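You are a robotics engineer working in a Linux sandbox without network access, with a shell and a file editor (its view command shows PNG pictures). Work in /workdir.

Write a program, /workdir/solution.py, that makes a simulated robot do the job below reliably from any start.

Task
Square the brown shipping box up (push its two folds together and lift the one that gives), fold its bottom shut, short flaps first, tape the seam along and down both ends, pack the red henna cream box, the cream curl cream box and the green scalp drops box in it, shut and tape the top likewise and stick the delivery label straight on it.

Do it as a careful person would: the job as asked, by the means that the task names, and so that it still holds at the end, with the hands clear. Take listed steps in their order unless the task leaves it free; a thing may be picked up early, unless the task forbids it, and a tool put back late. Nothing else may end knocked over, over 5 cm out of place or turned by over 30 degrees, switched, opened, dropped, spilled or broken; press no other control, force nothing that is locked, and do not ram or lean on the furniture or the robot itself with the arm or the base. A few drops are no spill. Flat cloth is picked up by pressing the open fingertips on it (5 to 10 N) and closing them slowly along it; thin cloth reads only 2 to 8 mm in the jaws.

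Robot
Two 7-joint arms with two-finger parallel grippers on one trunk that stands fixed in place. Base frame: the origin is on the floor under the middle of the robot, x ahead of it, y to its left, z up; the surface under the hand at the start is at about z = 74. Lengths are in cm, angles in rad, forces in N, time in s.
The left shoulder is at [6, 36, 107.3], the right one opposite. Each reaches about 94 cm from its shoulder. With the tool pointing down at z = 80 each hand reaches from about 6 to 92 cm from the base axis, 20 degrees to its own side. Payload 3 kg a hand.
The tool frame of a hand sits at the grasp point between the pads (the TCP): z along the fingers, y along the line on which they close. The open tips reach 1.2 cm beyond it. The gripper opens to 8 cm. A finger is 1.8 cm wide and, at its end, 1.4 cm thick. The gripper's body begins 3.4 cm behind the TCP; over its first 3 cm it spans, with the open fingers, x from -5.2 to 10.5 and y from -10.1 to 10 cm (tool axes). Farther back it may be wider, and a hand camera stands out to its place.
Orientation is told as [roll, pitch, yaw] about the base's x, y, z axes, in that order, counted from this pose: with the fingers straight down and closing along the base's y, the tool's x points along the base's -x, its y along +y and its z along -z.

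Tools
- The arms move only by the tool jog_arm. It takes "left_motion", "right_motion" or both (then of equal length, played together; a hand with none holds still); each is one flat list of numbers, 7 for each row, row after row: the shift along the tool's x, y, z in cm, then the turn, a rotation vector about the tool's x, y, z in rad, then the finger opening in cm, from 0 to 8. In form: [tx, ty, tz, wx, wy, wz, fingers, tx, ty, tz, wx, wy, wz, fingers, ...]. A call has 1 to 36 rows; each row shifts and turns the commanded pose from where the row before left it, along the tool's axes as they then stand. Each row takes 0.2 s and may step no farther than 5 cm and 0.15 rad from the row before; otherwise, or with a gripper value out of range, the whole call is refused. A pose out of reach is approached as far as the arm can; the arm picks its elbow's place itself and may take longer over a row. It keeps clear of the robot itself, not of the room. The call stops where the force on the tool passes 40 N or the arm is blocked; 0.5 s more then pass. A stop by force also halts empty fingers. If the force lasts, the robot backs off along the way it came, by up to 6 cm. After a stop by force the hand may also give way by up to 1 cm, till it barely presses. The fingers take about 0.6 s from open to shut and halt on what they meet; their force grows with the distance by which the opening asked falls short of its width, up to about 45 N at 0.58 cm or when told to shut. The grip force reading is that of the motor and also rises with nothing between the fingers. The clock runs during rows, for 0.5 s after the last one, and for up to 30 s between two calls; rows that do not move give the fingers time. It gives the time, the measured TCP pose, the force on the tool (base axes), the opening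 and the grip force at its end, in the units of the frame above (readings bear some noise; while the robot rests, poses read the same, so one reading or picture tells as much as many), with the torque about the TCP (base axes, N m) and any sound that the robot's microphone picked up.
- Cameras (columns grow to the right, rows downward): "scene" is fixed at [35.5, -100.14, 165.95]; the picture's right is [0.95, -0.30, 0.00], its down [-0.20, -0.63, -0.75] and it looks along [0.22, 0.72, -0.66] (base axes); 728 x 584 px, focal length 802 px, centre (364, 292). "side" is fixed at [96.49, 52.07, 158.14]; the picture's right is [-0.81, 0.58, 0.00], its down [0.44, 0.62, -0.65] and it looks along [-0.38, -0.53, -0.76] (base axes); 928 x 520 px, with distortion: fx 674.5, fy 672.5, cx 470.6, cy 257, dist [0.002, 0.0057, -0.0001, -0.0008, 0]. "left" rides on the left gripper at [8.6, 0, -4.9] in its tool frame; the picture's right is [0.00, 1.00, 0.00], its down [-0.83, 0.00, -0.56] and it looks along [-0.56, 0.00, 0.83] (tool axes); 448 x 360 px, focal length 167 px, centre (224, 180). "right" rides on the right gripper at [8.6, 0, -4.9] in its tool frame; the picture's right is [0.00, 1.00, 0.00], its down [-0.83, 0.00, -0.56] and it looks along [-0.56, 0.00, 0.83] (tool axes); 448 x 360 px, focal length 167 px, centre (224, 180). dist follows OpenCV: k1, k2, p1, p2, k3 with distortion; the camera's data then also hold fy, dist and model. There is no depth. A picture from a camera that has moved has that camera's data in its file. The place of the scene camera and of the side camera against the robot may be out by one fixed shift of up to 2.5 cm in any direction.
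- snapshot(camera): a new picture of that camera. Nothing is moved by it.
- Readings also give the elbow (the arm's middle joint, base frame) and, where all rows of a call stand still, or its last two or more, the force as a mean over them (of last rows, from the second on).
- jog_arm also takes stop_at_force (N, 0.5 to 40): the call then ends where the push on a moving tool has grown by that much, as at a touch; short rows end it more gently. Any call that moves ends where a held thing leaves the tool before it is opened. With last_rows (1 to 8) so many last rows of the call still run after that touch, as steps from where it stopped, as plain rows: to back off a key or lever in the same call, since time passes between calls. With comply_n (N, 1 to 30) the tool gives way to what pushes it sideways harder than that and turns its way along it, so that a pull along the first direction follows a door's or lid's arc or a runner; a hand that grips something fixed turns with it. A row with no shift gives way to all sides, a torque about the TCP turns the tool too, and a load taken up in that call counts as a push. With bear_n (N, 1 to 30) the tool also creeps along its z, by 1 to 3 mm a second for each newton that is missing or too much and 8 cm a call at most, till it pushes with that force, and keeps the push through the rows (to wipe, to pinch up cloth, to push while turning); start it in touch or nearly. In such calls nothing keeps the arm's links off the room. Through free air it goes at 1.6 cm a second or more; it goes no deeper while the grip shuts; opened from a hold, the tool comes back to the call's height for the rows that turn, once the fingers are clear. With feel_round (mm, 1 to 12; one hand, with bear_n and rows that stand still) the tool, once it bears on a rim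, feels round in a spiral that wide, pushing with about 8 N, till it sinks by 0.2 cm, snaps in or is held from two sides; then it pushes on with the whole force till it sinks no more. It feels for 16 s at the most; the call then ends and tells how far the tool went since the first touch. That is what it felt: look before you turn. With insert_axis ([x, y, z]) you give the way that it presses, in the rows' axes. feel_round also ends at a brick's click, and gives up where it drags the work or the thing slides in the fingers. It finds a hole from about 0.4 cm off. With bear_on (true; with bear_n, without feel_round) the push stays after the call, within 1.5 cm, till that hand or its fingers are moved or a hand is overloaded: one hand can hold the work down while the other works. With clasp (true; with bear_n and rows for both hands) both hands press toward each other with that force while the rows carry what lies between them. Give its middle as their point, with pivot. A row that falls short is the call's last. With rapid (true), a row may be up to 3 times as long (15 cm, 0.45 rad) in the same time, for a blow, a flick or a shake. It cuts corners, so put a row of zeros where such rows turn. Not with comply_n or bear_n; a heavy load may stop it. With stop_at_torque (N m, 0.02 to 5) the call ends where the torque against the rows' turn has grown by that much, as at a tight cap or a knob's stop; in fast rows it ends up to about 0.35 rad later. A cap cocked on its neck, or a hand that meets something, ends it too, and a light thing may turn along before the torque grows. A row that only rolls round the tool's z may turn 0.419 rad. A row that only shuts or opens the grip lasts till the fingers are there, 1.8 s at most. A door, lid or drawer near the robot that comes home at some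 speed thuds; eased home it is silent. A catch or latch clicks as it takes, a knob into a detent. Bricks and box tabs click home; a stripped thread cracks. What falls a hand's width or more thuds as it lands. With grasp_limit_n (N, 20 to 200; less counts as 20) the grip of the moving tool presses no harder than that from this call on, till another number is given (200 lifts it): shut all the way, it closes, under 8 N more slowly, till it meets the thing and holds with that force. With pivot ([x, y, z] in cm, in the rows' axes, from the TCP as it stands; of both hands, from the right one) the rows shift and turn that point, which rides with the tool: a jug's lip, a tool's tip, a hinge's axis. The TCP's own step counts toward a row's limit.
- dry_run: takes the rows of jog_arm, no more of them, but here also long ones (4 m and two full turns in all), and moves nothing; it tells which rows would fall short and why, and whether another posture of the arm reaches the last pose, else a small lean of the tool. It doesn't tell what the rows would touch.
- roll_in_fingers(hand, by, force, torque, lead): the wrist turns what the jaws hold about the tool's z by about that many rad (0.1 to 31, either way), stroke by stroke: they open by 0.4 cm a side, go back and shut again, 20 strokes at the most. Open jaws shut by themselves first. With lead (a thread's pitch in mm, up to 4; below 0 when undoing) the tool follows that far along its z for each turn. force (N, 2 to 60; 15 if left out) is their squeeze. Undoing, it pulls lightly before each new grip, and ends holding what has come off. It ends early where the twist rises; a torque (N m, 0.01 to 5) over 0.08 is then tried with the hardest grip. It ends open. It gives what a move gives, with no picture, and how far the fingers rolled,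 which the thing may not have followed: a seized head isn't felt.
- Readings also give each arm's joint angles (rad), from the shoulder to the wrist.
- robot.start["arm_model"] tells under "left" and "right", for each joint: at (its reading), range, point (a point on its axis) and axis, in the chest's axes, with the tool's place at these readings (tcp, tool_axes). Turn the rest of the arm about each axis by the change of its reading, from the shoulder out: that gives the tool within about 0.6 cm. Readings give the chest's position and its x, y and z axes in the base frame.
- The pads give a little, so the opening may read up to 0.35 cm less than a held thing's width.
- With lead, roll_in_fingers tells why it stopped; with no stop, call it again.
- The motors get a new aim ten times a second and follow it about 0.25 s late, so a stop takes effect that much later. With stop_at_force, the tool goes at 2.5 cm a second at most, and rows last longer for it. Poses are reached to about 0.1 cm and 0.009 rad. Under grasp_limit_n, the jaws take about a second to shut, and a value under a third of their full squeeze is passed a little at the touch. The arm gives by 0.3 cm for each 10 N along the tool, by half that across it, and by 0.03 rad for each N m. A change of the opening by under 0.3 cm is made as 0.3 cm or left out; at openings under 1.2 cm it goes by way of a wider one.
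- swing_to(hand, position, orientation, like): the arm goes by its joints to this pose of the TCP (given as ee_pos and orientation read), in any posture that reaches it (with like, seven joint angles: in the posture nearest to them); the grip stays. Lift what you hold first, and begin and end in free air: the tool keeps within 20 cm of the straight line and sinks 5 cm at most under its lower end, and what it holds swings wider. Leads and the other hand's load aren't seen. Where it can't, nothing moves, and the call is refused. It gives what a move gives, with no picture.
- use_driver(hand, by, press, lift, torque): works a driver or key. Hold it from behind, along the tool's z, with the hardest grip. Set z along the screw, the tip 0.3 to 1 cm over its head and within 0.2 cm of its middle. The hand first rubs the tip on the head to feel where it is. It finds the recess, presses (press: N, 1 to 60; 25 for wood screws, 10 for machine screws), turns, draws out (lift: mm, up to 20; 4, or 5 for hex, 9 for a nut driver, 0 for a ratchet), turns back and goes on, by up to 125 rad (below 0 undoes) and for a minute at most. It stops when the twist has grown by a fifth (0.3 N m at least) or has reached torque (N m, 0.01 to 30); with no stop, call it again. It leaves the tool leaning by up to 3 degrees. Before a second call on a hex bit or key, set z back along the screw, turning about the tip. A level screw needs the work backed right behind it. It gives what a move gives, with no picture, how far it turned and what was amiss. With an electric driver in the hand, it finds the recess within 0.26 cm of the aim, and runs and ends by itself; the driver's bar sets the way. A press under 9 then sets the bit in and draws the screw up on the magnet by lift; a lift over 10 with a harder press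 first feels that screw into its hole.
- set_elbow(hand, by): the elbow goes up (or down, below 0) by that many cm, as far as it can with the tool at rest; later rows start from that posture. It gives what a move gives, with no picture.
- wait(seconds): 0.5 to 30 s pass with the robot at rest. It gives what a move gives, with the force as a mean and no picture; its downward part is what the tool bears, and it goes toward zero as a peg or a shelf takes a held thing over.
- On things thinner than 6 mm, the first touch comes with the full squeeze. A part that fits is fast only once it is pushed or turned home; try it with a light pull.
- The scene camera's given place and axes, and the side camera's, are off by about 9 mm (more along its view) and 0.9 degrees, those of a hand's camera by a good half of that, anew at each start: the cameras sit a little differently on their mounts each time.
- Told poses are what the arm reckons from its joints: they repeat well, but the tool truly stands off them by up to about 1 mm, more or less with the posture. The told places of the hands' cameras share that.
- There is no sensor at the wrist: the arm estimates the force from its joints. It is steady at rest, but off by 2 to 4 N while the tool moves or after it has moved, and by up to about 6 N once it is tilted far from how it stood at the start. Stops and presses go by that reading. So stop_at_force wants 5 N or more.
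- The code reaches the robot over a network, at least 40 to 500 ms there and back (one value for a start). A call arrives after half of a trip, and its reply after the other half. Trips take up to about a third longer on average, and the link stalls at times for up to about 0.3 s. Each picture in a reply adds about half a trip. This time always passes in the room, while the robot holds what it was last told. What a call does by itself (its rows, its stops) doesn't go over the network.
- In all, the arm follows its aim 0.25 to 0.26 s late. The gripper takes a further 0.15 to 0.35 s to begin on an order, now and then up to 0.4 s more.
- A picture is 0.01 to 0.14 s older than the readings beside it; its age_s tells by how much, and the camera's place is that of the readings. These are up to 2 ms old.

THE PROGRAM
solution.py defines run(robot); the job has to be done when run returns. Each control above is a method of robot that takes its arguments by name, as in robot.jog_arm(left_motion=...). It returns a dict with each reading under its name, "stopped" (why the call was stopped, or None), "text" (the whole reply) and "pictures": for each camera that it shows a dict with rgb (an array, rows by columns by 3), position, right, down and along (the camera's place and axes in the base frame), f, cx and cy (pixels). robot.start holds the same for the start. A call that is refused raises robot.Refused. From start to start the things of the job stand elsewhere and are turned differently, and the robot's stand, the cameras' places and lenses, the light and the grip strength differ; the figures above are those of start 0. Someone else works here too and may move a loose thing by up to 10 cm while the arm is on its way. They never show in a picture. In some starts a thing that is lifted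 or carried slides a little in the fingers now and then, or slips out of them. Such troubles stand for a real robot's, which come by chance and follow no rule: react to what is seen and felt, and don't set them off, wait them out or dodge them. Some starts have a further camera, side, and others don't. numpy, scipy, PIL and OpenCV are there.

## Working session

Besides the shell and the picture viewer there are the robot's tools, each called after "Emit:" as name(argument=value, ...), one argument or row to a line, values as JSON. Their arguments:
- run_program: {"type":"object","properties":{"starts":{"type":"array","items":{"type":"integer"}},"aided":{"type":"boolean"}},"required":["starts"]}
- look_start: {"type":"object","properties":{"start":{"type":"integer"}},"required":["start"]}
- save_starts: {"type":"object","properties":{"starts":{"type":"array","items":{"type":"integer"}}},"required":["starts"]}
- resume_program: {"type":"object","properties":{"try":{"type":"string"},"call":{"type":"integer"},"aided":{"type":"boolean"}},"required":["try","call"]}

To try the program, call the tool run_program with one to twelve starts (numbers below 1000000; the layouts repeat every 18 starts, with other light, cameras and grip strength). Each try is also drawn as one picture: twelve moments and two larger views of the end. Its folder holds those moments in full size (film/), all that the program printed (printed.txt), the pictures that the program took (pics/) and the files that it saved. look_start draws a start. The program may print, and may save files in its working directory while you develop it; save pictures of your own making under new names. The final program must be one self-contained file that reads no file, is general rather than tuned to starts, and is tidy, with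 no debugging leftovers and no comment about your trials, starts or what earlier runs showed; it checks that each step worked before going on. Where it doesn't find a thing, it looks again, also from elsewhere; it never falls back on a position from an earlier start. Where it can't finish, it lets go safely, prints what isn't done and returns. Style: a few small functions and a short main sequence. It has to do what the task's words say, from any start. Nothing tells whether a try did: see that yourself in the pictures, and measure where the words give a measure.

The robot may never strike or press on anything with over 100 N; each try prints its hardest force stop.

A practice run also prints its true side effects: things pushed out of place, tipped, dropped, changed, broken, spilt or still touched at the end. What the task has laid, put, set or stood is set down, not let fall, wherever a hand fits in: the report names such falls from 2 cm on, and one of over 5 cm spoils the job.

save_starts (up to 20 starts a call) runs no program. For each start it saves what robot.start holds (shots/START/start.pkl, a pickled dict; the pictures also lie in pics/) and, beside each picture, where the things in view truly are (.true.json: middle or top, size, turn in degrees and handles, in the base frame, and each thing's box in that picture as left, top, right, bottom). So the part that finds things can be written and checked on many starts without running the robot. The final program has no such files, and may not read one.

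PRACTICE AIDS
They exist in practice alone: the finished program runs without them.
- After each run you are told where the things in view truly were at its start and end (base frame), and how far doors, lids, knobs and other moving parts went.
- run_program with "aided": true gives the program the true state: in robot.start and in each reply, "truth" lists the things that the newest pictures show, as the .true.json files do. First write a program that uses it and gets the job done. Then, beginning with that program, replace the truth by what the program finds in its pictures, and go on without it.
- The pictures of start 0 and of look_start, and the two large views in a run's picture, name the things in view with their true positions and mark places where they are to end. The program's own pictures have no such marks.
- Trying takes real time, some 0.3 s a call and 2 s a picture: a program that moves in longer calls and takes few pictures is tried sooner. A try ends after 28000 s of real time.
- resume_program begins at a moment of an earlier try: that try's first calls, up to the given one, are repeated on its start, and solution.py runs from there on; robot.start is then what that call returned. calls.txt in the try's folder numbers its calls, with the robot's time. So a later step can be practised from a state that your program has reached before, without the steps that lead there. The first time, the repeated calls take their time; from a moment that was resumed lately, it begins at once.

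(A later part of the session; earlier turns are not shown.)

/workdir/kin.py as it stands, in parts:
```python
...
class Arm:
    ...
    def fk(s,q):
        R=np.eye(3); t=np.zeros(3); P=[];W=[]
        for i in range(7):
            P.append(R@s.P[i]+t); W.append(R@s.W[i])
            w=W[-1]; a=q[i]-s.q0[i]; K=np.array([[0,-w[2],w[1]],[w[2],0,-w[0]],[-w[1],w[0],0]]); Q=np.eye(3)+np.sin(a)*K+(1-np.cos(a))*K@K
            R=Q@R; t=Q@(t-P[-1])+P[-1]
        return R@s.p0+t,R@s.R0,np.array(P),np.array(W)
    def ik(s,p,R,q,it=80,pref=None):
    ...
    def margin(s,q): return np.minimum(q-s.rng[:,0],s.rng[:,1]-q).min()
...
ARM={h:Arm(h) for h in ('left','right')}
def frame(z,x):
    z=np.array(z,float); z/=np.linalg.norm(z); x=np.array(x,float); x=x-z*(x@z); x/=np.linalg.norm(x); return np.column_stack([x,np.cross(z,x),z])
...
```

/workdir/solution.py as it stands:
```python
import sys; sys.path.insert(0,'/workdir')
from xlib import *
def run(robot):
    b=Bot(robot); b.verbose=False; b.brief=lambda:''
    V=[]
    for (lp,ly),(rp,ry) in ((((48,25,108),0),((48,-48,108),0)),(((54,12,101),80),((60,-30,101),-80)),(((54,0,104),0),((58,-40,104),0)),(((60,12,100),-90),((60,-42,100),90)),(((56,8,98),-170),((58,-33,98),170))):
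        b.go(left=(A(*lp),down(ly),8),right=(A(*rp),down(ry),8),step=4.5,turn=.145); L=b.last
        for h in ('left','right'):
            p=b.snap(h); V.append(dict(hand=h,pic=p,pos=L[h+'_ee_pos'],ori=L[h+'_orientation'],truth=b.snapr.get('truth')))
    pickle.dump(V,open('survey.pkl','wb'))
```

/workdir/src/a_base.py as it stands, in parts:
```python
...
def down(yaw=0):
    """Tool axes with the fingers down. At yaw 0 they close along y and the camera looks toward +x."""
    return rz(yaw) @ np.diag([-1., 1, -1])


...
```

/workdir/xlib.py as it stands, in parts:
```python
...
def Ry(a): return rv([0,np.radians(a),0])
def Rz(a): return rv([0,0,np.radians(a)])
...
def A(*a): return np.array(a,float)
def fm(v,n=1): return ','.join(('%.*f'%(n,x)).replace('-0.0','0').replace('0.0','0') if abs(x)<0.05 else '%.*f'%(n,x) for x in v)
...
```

```bash
cd /workdir && for r in 040 041 044; do tail -n +5 runs/${r}_start5/solution.py; done; grep -h "swing\|   q" runs/040_start5/printed.txt | cut -c1-150 | head; python3 -c "
from kin import *
print(ARM['left'].rng.T, ARM['right'].rng.T)
for h,p,R in (('left',(52,8,111),Rz(-83)@Ry(-22)@down(0)),('right',(52,-35,111),Rz(83)@Ry(-22)@down(0))):
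    a=ARM[h]; print(fm(a.ik(A(*p),R,[.2,0,0,2.2,0,.9,.1])[0],2))
for x,y,yaw in ((61,-10,0),(55,-8,0),(55,0,0),(50,-16,0),(50,-16,-15),(48,-22,0),(48,-22,-15)):
  for pitch in (0,20):
    R=Rz(yaw)@Ry(pitch)@frame((1,0,0),(0,1,0)); p=A(x,y,91.5)-Rz(yaw)@A(11.5+4,0,0)
    a=ARM['left']; q,e=a.ik(p,R,[1.08,-.1,0,2.49,-1.76,.92,.78]); P=a.fk(q)[2]
    print(x,y,yaw,pitch,'q',fm(q,2),'m %.2f e %.1f'%(a.margin(q),e),'elb',fm(P[3],0),'wr',fm(P[5],0))
"
```

```text
    b=Bot(robot); b.verbose=False
    B=mkB((53.4,-16,92.65),30)
    turn(b,B,(55,-14),-15)
    B=BF(b); print(b.n,B.c,B.yaw); b.verbose=True
    flip(b,B,(55,-13)); b.snap('side'); b.wait()
def run(robot):
    b=Bot(robot)
    T=truth(5); T['red henna cream box'].update(centre=[41.7,13.4,75.8],yaw=-53); print(T['red henna cream box'])
    b.go(left=b.rel('left',0,8,10),right=b.rel('right',0,-8,10)); home(b,'left','right')
    B=mkB((55.1,-13.1,84.3),-16)
    pack(b,B,T); b.wait()
    b=Bot(robot)
    B=mkB((55.2,-13.2,84.25),-17)
    for w in [(0.3,7),(3,6.3),(4,5.6),(4.7,5),(5.2,4),(5.5,3),(5.7,2),(5.7,1.5),(5.7,1.1)]:
        b.go(left=FP(B,1,*w,x=0),right=FP(B,-1,*w,x=0),step=1)
    b.wait(3); b.verbose=False
    W=[(4,4),(0,8),(-6,8)]; b.go(left=[FP(B,1,*w,x=0) for w in W],right=[FP(B,-1,*w,x=0) for w in W])
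    turn(b,B,(55,-15),30); home(b,'left','right')
    B=BF(b,30); print(b.n,B.c,B.yaw,b.brief())
#124 swing |l 59.1,3.8,99.4 e 0,0,0 a0 F -1,-4,4 g5.0  || W=87.7 bb=90 fb=90 lb=90 B 51.3,-22.0,87.6 y-15 t90
   q [-0.098, 0.386, 0.391, 2.105, 1.595, 1.18, -0.389]
#125 swing |r 49.6,-31.4,99.4 e 0,0,0 a0 F -0,2,3 g5.0  
   q [-0.169, -0.075, -0.154, 2.705, 1.669, 1.339, -0.552]
[[-2.86234 -1.72788 -2.86234  0.10472 -2.86234 -0.57596 -3.64774]
 [ 2.86234  1.72788  2.86234  3.03687  2.86234  3.12414  2.07694]] [[-2.86234 -1.72788 -2.86234  0.10472 -2.86234 -0.57596 -3.64774]
 [ 2.86234  1.72788  2.86234  3.03687  2.86234  3.12414  2.07694]]
0.43,-0.16,03,2.22,0.41,0.90,-1.21
0.23,-0.31,-0.32,2.32,0.32,1.12,-1.66
61 -10 0 0 q 1.12,0.51,04,2.19,-1.96,1.41,1.16 m 0.85 e 0.0 elb 16,15,131 wr 25,-6,100
61 -10 0 20 q 1.07,0.38,00,2.20,-1.81,1.01,0.99 m 0.84 e 0.0 elb 15,19,134 wr 29,-5,105
55 -8 0 0 q 1.17,0.44,0.10,2.32,-1.88,1.50,1.20 m 0.71 e 0.0 elb 13,16,132 wr 19,-5,100
55 -8 0 20 q 1.12,0.29,0.06,2.34,-1.75,1.09,1.03 m 0.69 e 0.0 elb 13,21,135 wr 23,-3,106
55 0 0 0 q 1.13,0.32,0.08,2.55,-1.93,1.50,1.31 m 0.49 e 0.0 elb 13,20,135 wr 19,2,100
55 0 0 20 q 1.08,0.14,01,2.56,-1.86,1.06,1.13 m 0.47 e 0.0 elb 12,25,137 wr 23,4,106
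50 -16 0 0 q 1.26,0.56,0.16,2.11,-1.77,1.57,1.09 m 0.93 e 0.0 elb 12,13,130 wr 14,-12,99
50 -16 0 20 q 1.20,0.42,0.14,2.15,-1.60,1.19,0.95 m 0.89 e 0.0 elb 12,17,133 wr 17,-11,105
50 -16 -15 0 q 1.21,0.41,0.12,2.38,-2.07,1.44,1.24 m 0.65 e 0.0 elb 12,17,133 wr 16,-4,100
50 -16 -15 20 q 1.16,0.27,0.08,2.38,-1.95,1.00,1.07 m 0.66 e 0.0 elb 12,21,136 wr 20,-4,106
48 -22 0 0 q 1.30,0.68,0.18,1.91,-1.74,1.60,1.00 m 1.05 e 0.0 elb 11,10,127 wr 12,-17,99
48 -22 0 20 q 1.25,0.54,0.16,1.95,-1.54,1.25,0.87 m 1.09 e 0.0 elb 12,14,130 wr 15,-16,105
48 -22 -15 0 q 1.25,0.51,0.15,2.21,-2.01,1.45,1.15 m 0.82 e 0.0 elb 12,14,131 wr 14,-9,100
48 -22 -15 20 q 1.20,0.37,0.12,2.21,-1.85,1.04,0.99 m 0.82 e 0.0 elb 12,18,134 wr 18,-9,105
```

```bash
cd /workdir && ls -la . src
```

```text
.:
total 176
drwxr-xr-x 10 agent agent  4096 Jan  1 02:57 .
drwxr-xr-x 22 root  root   4096 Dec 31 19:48 ..
drwxr-xr-x  2 agent agent  4096 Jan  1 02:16 __pycache__
-rw-r--r--  1 agent agent  3373 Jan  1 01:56 boxlib.py
-rw-r--r--  1 agent agent   937 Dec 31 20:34 crop.py
-rw-r--r--  1 agent agent  1397 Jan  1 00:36 dry.py
-rw-r--r--  1 agent agent   586 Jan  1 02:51 e1.py
-rw-r--r--  1 agent agent   904 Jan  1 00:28 ik1.py
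-rw-r--r--  1 agent agent  2315 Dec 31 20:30 kin.py
-rw-r--r--  1 agent agent   817 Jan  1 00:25 lay.py
-rwxr-xr-x  1 agent agent   127 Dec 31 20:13 mk.sh
drwxr-xr-x  2 agent agent  4096 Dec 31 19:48 pics
-rw-r--r--  1 agent agent  6290 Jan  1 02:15 pipe.py
drwxr-xr-x 57 agent agent  4096 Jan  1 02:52 runs
drwxr-xr-x 20 agent agent  4096 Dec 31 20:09 shots
-rw-r--r--  1 agent agent  1048 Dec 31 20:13 show.py
-rw-r--r--  1 agent agent   647 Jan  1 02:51 solution.py
drwxr-xr-x  2 agent agent  4096 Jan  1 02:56 src
drwxr-xr-x  2 agent agent 53248 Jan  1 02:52 st
drwxr-xr-x  3 agent agent  4096 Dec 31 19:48 start0
-rw-r--r--  1 agent agent   421 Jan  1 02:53 sv.py
-rw-r--r--  1 agent agent   937 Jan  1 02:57 t.py
-rw-r--r--  1 agent agent  1355 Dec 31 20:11 util.py
drwxr-xr-x  2 agent agent  4096 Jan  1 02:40 v
-rw-r--r--  1 agent agent  1750 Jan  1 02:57 vt.py
-rw-r--r--  1 agent agent  6561 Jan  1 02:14 xlib.py

src:
total 24
drwxr-xr-x  2 agent agent  4096 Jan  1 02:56 .
drwxr-xr-x 10 agent agent  4096 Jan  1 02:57 ..
-rw-r--r--  1 agent agent  2335 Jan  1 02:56 a_base.py
-rw-r--r--  1 agent agent 10209 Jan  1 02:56 c_vision.py
```

```bash
cd /workdir && cat src/a_base.py src/c_vision.py
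```

```text
"""Squares up a shipping box, tapes its bottom, packs three cartons, tapes its top and labels it.

Lengths are in cm, angles in degrees, forces in N. Things are found with the two hand cameras.
"""
import itertools
import re

import cv2
import numpy as np
from scipy.ndimage import distance_transform_edt, map_coordinates
from scipy.optimize import least_squares
from scipy.spatial.transform import Rotation

HANDS = ("left", "right")
SIDE = {"left": 1, "right": -1}
SHOULDER = {"left": (6, 36), "right": (6, -36)}
TABLE = 74.0
CAMERA = (8.6, 0, -4.9)                 # in the tool frame
END, WALL = 12.2, 8.68                  # from the middle of the box to its end walls and long walls
FLAP, HEIGHT = 8.4, 10.25
CARTONS = {"green": (11.0, 3.8, 3.6), "cream": (13.0, 4.6, 3.8), "red": (14.0, 5.2, 3.6)}


class Trouble(Exception):
    """A step did not work."""


# ---------------------------------------------------------------- geometry

def vec(*values):
    return np.array(values, float)


def rot(rotvec):
    return Rotation.from_rotvec(rotvec).as_matrix()


def rx(angle):
    return rot([np.radians(angle), 0, 0])


def ry(angle):
    return rot([0, np.radians(angle), 0])


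def rz(angle):
    return rot([0, 0, np.radians(angle)])


def down(yaw=0):
    """Tool axes with the fingers down. At yaw 0 they close along y and the camera looks toward +x."""
    return rz(yaw) @ np.diag([-1., 1, -1])


def wrap(angle, around=0, period=360):
    return (angle - around + period / 2) % period - period / 2 + around


def block(xs, ys, zs):
    return np.array(list(itertools.product(xs, ys, zs)), float)


class Frame:
    """A level frame. Calling it turns a tool pose given in it into a waypoint."""

    def __init__(self, x, y, yaw, z=0.):
        self.origin, self.yaw, self.axes = vec(x, y, z), yaw, rz(yaw)

    def __call__(self, x, y, z, axes=None, gap=None):
        return self.world(vec(x, y, z)), None if axes is None else self.axes @ axes, gap

    def tip(self, point, axes, part, gap=None):
        """The waypoint that brings a part of the tool to a point."""
        return self(*(vec(*point) - axes @ vec(*part)), axes, gap)

    def world(self, points):
        return self.origin + np.asarray(points) @ self.axes.T

    def local(self, points):
        return (np.asarray(points) - self.origin) @ self.axes


# ---------------------------------------------------------------- vision

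# Ranges of log(red / green), log(blue / green) and log(green), all relative to the table's colour.
COLOURS = {"table": ((-.08, .08), (-.12, .09), (-1.2, 1)), "card": ((.25, .5), (-.42, -.08), (-2, 1)),
           "red": ((.33, 9), (-.07, 1), (-2, 1)), "cream": ((.16, .29), (-.08, .075), (-.1, 2)),
           "green": ((-9, -.1), (-9, 0), (-1.2, 1)), "white": ((.1, .22), (.085, .25), (.1, 2)),
           "tape": ((.33, 1), (-2, -.42), (-2, 1))}
CLEAR_ROWS = 228                        # the fingers hide the picture below this row
CELL, CORNER = .5, vec(15, -95)         # the map of the table
GRID = np.stack(np.meshgrid(*[c + CELL * np.arange(n) for c, n in zip(CORNER, (190, 320))], indexing="ij"), -1)


def table_colour(pictures):
    pixels = np.vstack([p["rgb"][:CLEAR_ROWS:3, ::3].reshape(-1, 3) for p in pictures]) + 4.
    greenish = (pixels[:, 1] > 1.02 * pixels[:, 0]) & (pixels[:, 1] > pixels[:, 2]) & (pixels[:, 1] > 50)
    return np.median(pixels[greenish], 0)


class View:
    """A hand camera's picture. mount is the camera's error of place and axes, shared by its views."""

    def __init__(self, hand, picture, table, mount):
        self.hand, self.mount = hand, mount
        self.place = vec(*picture["position"])
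        self.axes = Rotation.from_matrix(np.c_[picture["right"], picture["down"], picture["along"]]).as_matrix()
        self.focal, self.centre = vec(picture["f"], picture.get("fy", picture["f"])), vec(picture["cx"], picture["cy"])
        image = picture["rgb"].astype(np.float32)
        if picture.get("dist") is not None:
            image = cv2.undistort(image, np.r_[np.c_[np.diag(self.focal), self.centre], [[0, 0, 1]]], vec(*picture["dist"]))
        self.rgb = (cv2.GaussianBlur(image, (0, 0), .7) + 4) / table.astype(np.float32)

    def mask(self, colour):
        red, green, blue = np.log(self.rgb).transpose(2, 0, 1)
        tests = zip((red - green, blue - green, green), COLOURS[colour])
        return np.all([(low < value) & (value < high) for value, (low, high) in tests], 0).astype(np.float32)

    def contrast(self, colour):
        """A picture in which a thing of that colour is brighter than what lies round it."""
        warmth = self.rgb[..., 0] - self.rgb[..., 1]
        return {"green": -warmth, "white": self.rgb[..., 2] - .3}.get(colour, warmth)

    def project(self, points, mount=None):
        mount = self.mount if mount is None else mount
        local = ((points - self.place) @ self.axes - mount[:3]) @ rot(np.radians(mount[3:]))
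        return self.centre - .5 + self.focal * local[..., :2] / np.maximum(local[..., 2:], .5)

    def shows(self, pixels):
        return (pixels > 3).all(-1) & (pixels[..., 0] < self.rgb.shape[1] - 4) & (pixels[..., 1] < CLEAR_ROWS)


def sample(image, pixels):
    return map_coordinates(image, [pixels[..., 1], pixels[..., 0]], order=1, mode="nearest")


def share(views, colour, points):
    """For each point, the share of the views of it that show the colour there, and their number."""
    hits, count = np.zeros((2, *points.shape[:-1]))
    for view in views:
        pixels = view.project(points)
        seen = view.shows(pixels)
        hits += seen * sample(view.mask(colour), pixels)
        count += seen
    return hits / np.maximum(count, 1), count


def level(z):
    return np.dstack([GRID, np.full(GRID.shape[:2], z)])


def search(views, layers, yaws):
    """The best place and yaw on the table for a pattern of (colour, height, weight of x and y) layers."""
    maps = [share(views, colour, level(z))[0].astype(np.float32) for colour, z, _ in layers]
    offsets = np.stack(np.meshgrid(*[CELL * np.arange(-56, 57)] * 2, indexing="ij"), -1)
    best = (-np.inf,)
    for yaw in yaws:
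        kernels = [weight(*np.moveaxis(offsets @ rz(yaw)[:2, :2], -1, 0)).astype(np.float32) for _, _, weight in layers]
        score = sum(cv2.filter2D(m, -1, k / k[k > 0].sum(), borderType=cv2.BORDER_CONSTANT) for m, k in zip(maps, kernels))
        cell = np.unravel_index(score.argmax(), score.shape)
        best = max(best, (score[cell] / len(layers), *GRID[cell], yaw))
    return vec(*best[1:]), best[0]


def patch(length, width, centre=(0, 0), rim=2.5):
    """A weight that is 1 on a rectangle and negative round it."""
    def weight(x, y):
        outside = np.maximum(abs(x - centre[0]) - length / 2, abs(y - centre[1]) - width / 2)
        return np.where(outside < 0, 1, -.5 * (outside < rim))
    return weight


def outline(view, parts, skip):
    """Points along the silhouette of convex parts: corner numbers, the share between them, and the normals."""
    pixels, first = view.project(np.vstack(parts)), np.cumsum([0] + [len(part) for part in parts])
    hulls = [a + cv2.convexHull(pixels[a:b].astype(np.float32), returnPoints=False)[:, 0] for a, b in zip(first, first[1:])]
    rows = []
    for hull in hulls:
        for i, j in zip(hull, np.roll(hull, -1)):
            length = np.linalg.norm(pixels[j] - pixels[i])
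            if 1 < length < 2000 and not (i in skip and j in skip):
                normal = (pixels[j] - pixels[i])[::-1] * (1, -1) / length
                rows += [(i, j, t, *normal) for t in np.linspace(0, 1, 3 + int(min(length / 5, 60)))[1:-1]]
    rows = np.reshape(rows, (-1, 5))
    at = view.project(between(parts, rows))
    keep = view.shows(at)
    for hull in hulls:
        corners, edges = pixels[hull], pixels[np.roll(hull, -1)] - pixels[hull]
        offsets = (at + .3 * rows[:, 3:])[:, None] - corners
        keep &= (offsets[..., 0] * edges[:, 1] - offsets[..., 1] * edges[:, 0] > 0).any(1)
    return rows[keep]


def between(parts, rows):
    corners = np.vstack(parts)
    return corners[rows[:, 0].astype(int)] * (1 - rows[:, 2:3]) + corners[rows[:, 1].astype(int)] * rows[:, 2:3]


def find_edges(view, colour, parts, skip, reach):
    """Looks across the silhouette for the thing's edge. Gives the rows with one, its pixels, and the rows' number."""
    rows = outline(view, parts, skip)
    at, steps = view.project(between(parts, rows)), np.arange(-reach - 1.5, reach + 1.6, .5)
    profile = sample(view.contrast(colour), at[:, None] + steps[:, None] * rows[:, None, 3:])
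    drop = profile[:, :-6] - profile[:, 6:]
    inner, each = (drop - .5 * abs(profile[:, 6:]))[:, 1:-1], np.arange(len(rows))
    peak = inner.argmax(1) + 1
    before, top, after = (drop[each, peak + k] for k in (-1, 0, 1))
    found = (inner.max(1) > .025) & (2 * top > before + after)
    shift = steps[peak + 3] + .5 * np.clip((after - before) / np.maximum(4 * top - 2 * before - 2 * after, 1e-6), -2, 2)
    return rows[found], (at + shift[:, None] * rows[:, 3:])[found], len(rows)


def fit(views, models, guesses, reaches=(9, 5, 3, 2), calibrate=False):
    """Fits models (colour, shape function, corners to skip) to their edges in the views.

    Gives their parameters and the share of each outline that lies on an edge. With calibrate
    the cameras' mounts are fitted too.
    """
    cuts = np.cumsum([len(guess) for guess in guesses])
    mounts = {view.hand: view.mount for view in views}
    start = np.concatenate([*guesses, *(mounts.values() if calibrate else ())])

    def errors(values):
        *poses, rest = np.split(values, cuts)
        trial = dict(zip(mounts, rest.reshape(-1, 6)))
        shapes = [shape(pose) for (_, shape, _), pose in zip(models, poses)]
        return [((view.project(between(shapes[n], rows), trial.get(view.hand)) - pixels) * rows[:, 3:]).sum(1)
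                for n, view, rows, pixels, _ in edges]

    values = start
    for reach in reaches:
        poses = np.split(values, cuts)[:-1]
        edges = [(n, view, *find_edges(view, colour, shape(poses[n]), skip, reach))
                 for n, (colour, shape, skip) in enumerate(models) for view in views]
        values = least_squares(lambda v: np.concatenate([*errors(v), .03 * (v - start), v[cuts[-1]:]]), values,
                               loss="cauchy", f_scale=reach / 4, max_nfev=12, diff_step=None).x
        for mount, new in zip(mounts.values(), values[cuts[-1]:].reshape(-1, 6)):
            mount[:] = new
    good, total = np.zeros((2, len(models)))
    for (n, *_, count), error in zip(edges, errors(values)):
        good[n] += (abs(error) < 1.5).sum()
        total[n] += count
    return np.split(values, cuts)[:-1], good / np.maximum(total, 25)


# ---------------------------------------------------------------- the things

def rigid(colour, *parts):
    return colour, lambda pose: [Frame(*pose, TABLE).world(part) for part in parts], ()


def disc(x, y, radius, zs):
    return np.array([rz(a) @ vec(radius, 0, z) + (x, y, 0) for a in range(0, 360, 15) for z in zs])


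def carton_block(name):
    length, width, height = CARTONS[name]
    return block((-length / 2, length / 2), (-width / 2, width / 2), (0, height))


# The flat box has x toward the fold that gives and y toward its top flaps. The gun's origin is where it is
# gripped, with x toward its roller. The label has x toward the end that lies on the feeder.
ROLL, HANDLE = disc(8.4, 2.6, 5.3, (.6, 5.3)), block((-10, 2), (-.9, .9), (1.4, 4.4))
MODELS = {name: rigid(name, carton_block(name)) for name in CARTONS}
MODELS["flat"] = rigid("card", block((-20.5, 3.5), (-13.6, 13.6), (0, .35)), block((-3.5, 20.5), (-13.6, 13.6), (1.05, 1.4)),
                       block((-20.5, -3.5), (-13.15, 13.15), (.45, .8)) + block((0, 0), (0, 0), (0, 0)),
                       block((3.5, 20.5), (-13.15, 13.15), (.3, .65)))
MODELS["label"] = rigid("white", block((-5.7, 5.7), (-3.8, 3.8), (7.5,)))
MODELS["gun"] = rigid("red", ROLL, HANDLE)
PATTERNS = {name: ([(name, TABLE + size[2], patch(*size[:2]))], range(-90, 90, 10)) for name, size in CARTONS.items()}
PATTERNS["flat"] = [("card", TABLE + 1, patch(41, 27.2))], range(-180, 0, 4)
PATTERNS["label"] = [("white", TABLE + 7.5, patch(11.4, 7.6, rim=2))], range(-90, 90, 10)
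PATTERNS["gun"] = [("red", TABLE + 4.4, patch(11, 2.4, (-4.5, 0), 2)), ("red", TABLE + 5.5, patch(6, 6, (8.4, 2.6), 2)),
                   ("tape", TABLE + 4.5, lambda x, y: 1. * (abs(np.hypot(x - 8.4, y - 2.6) - 4.6) < 1))], range(-180, 180, 8)
```

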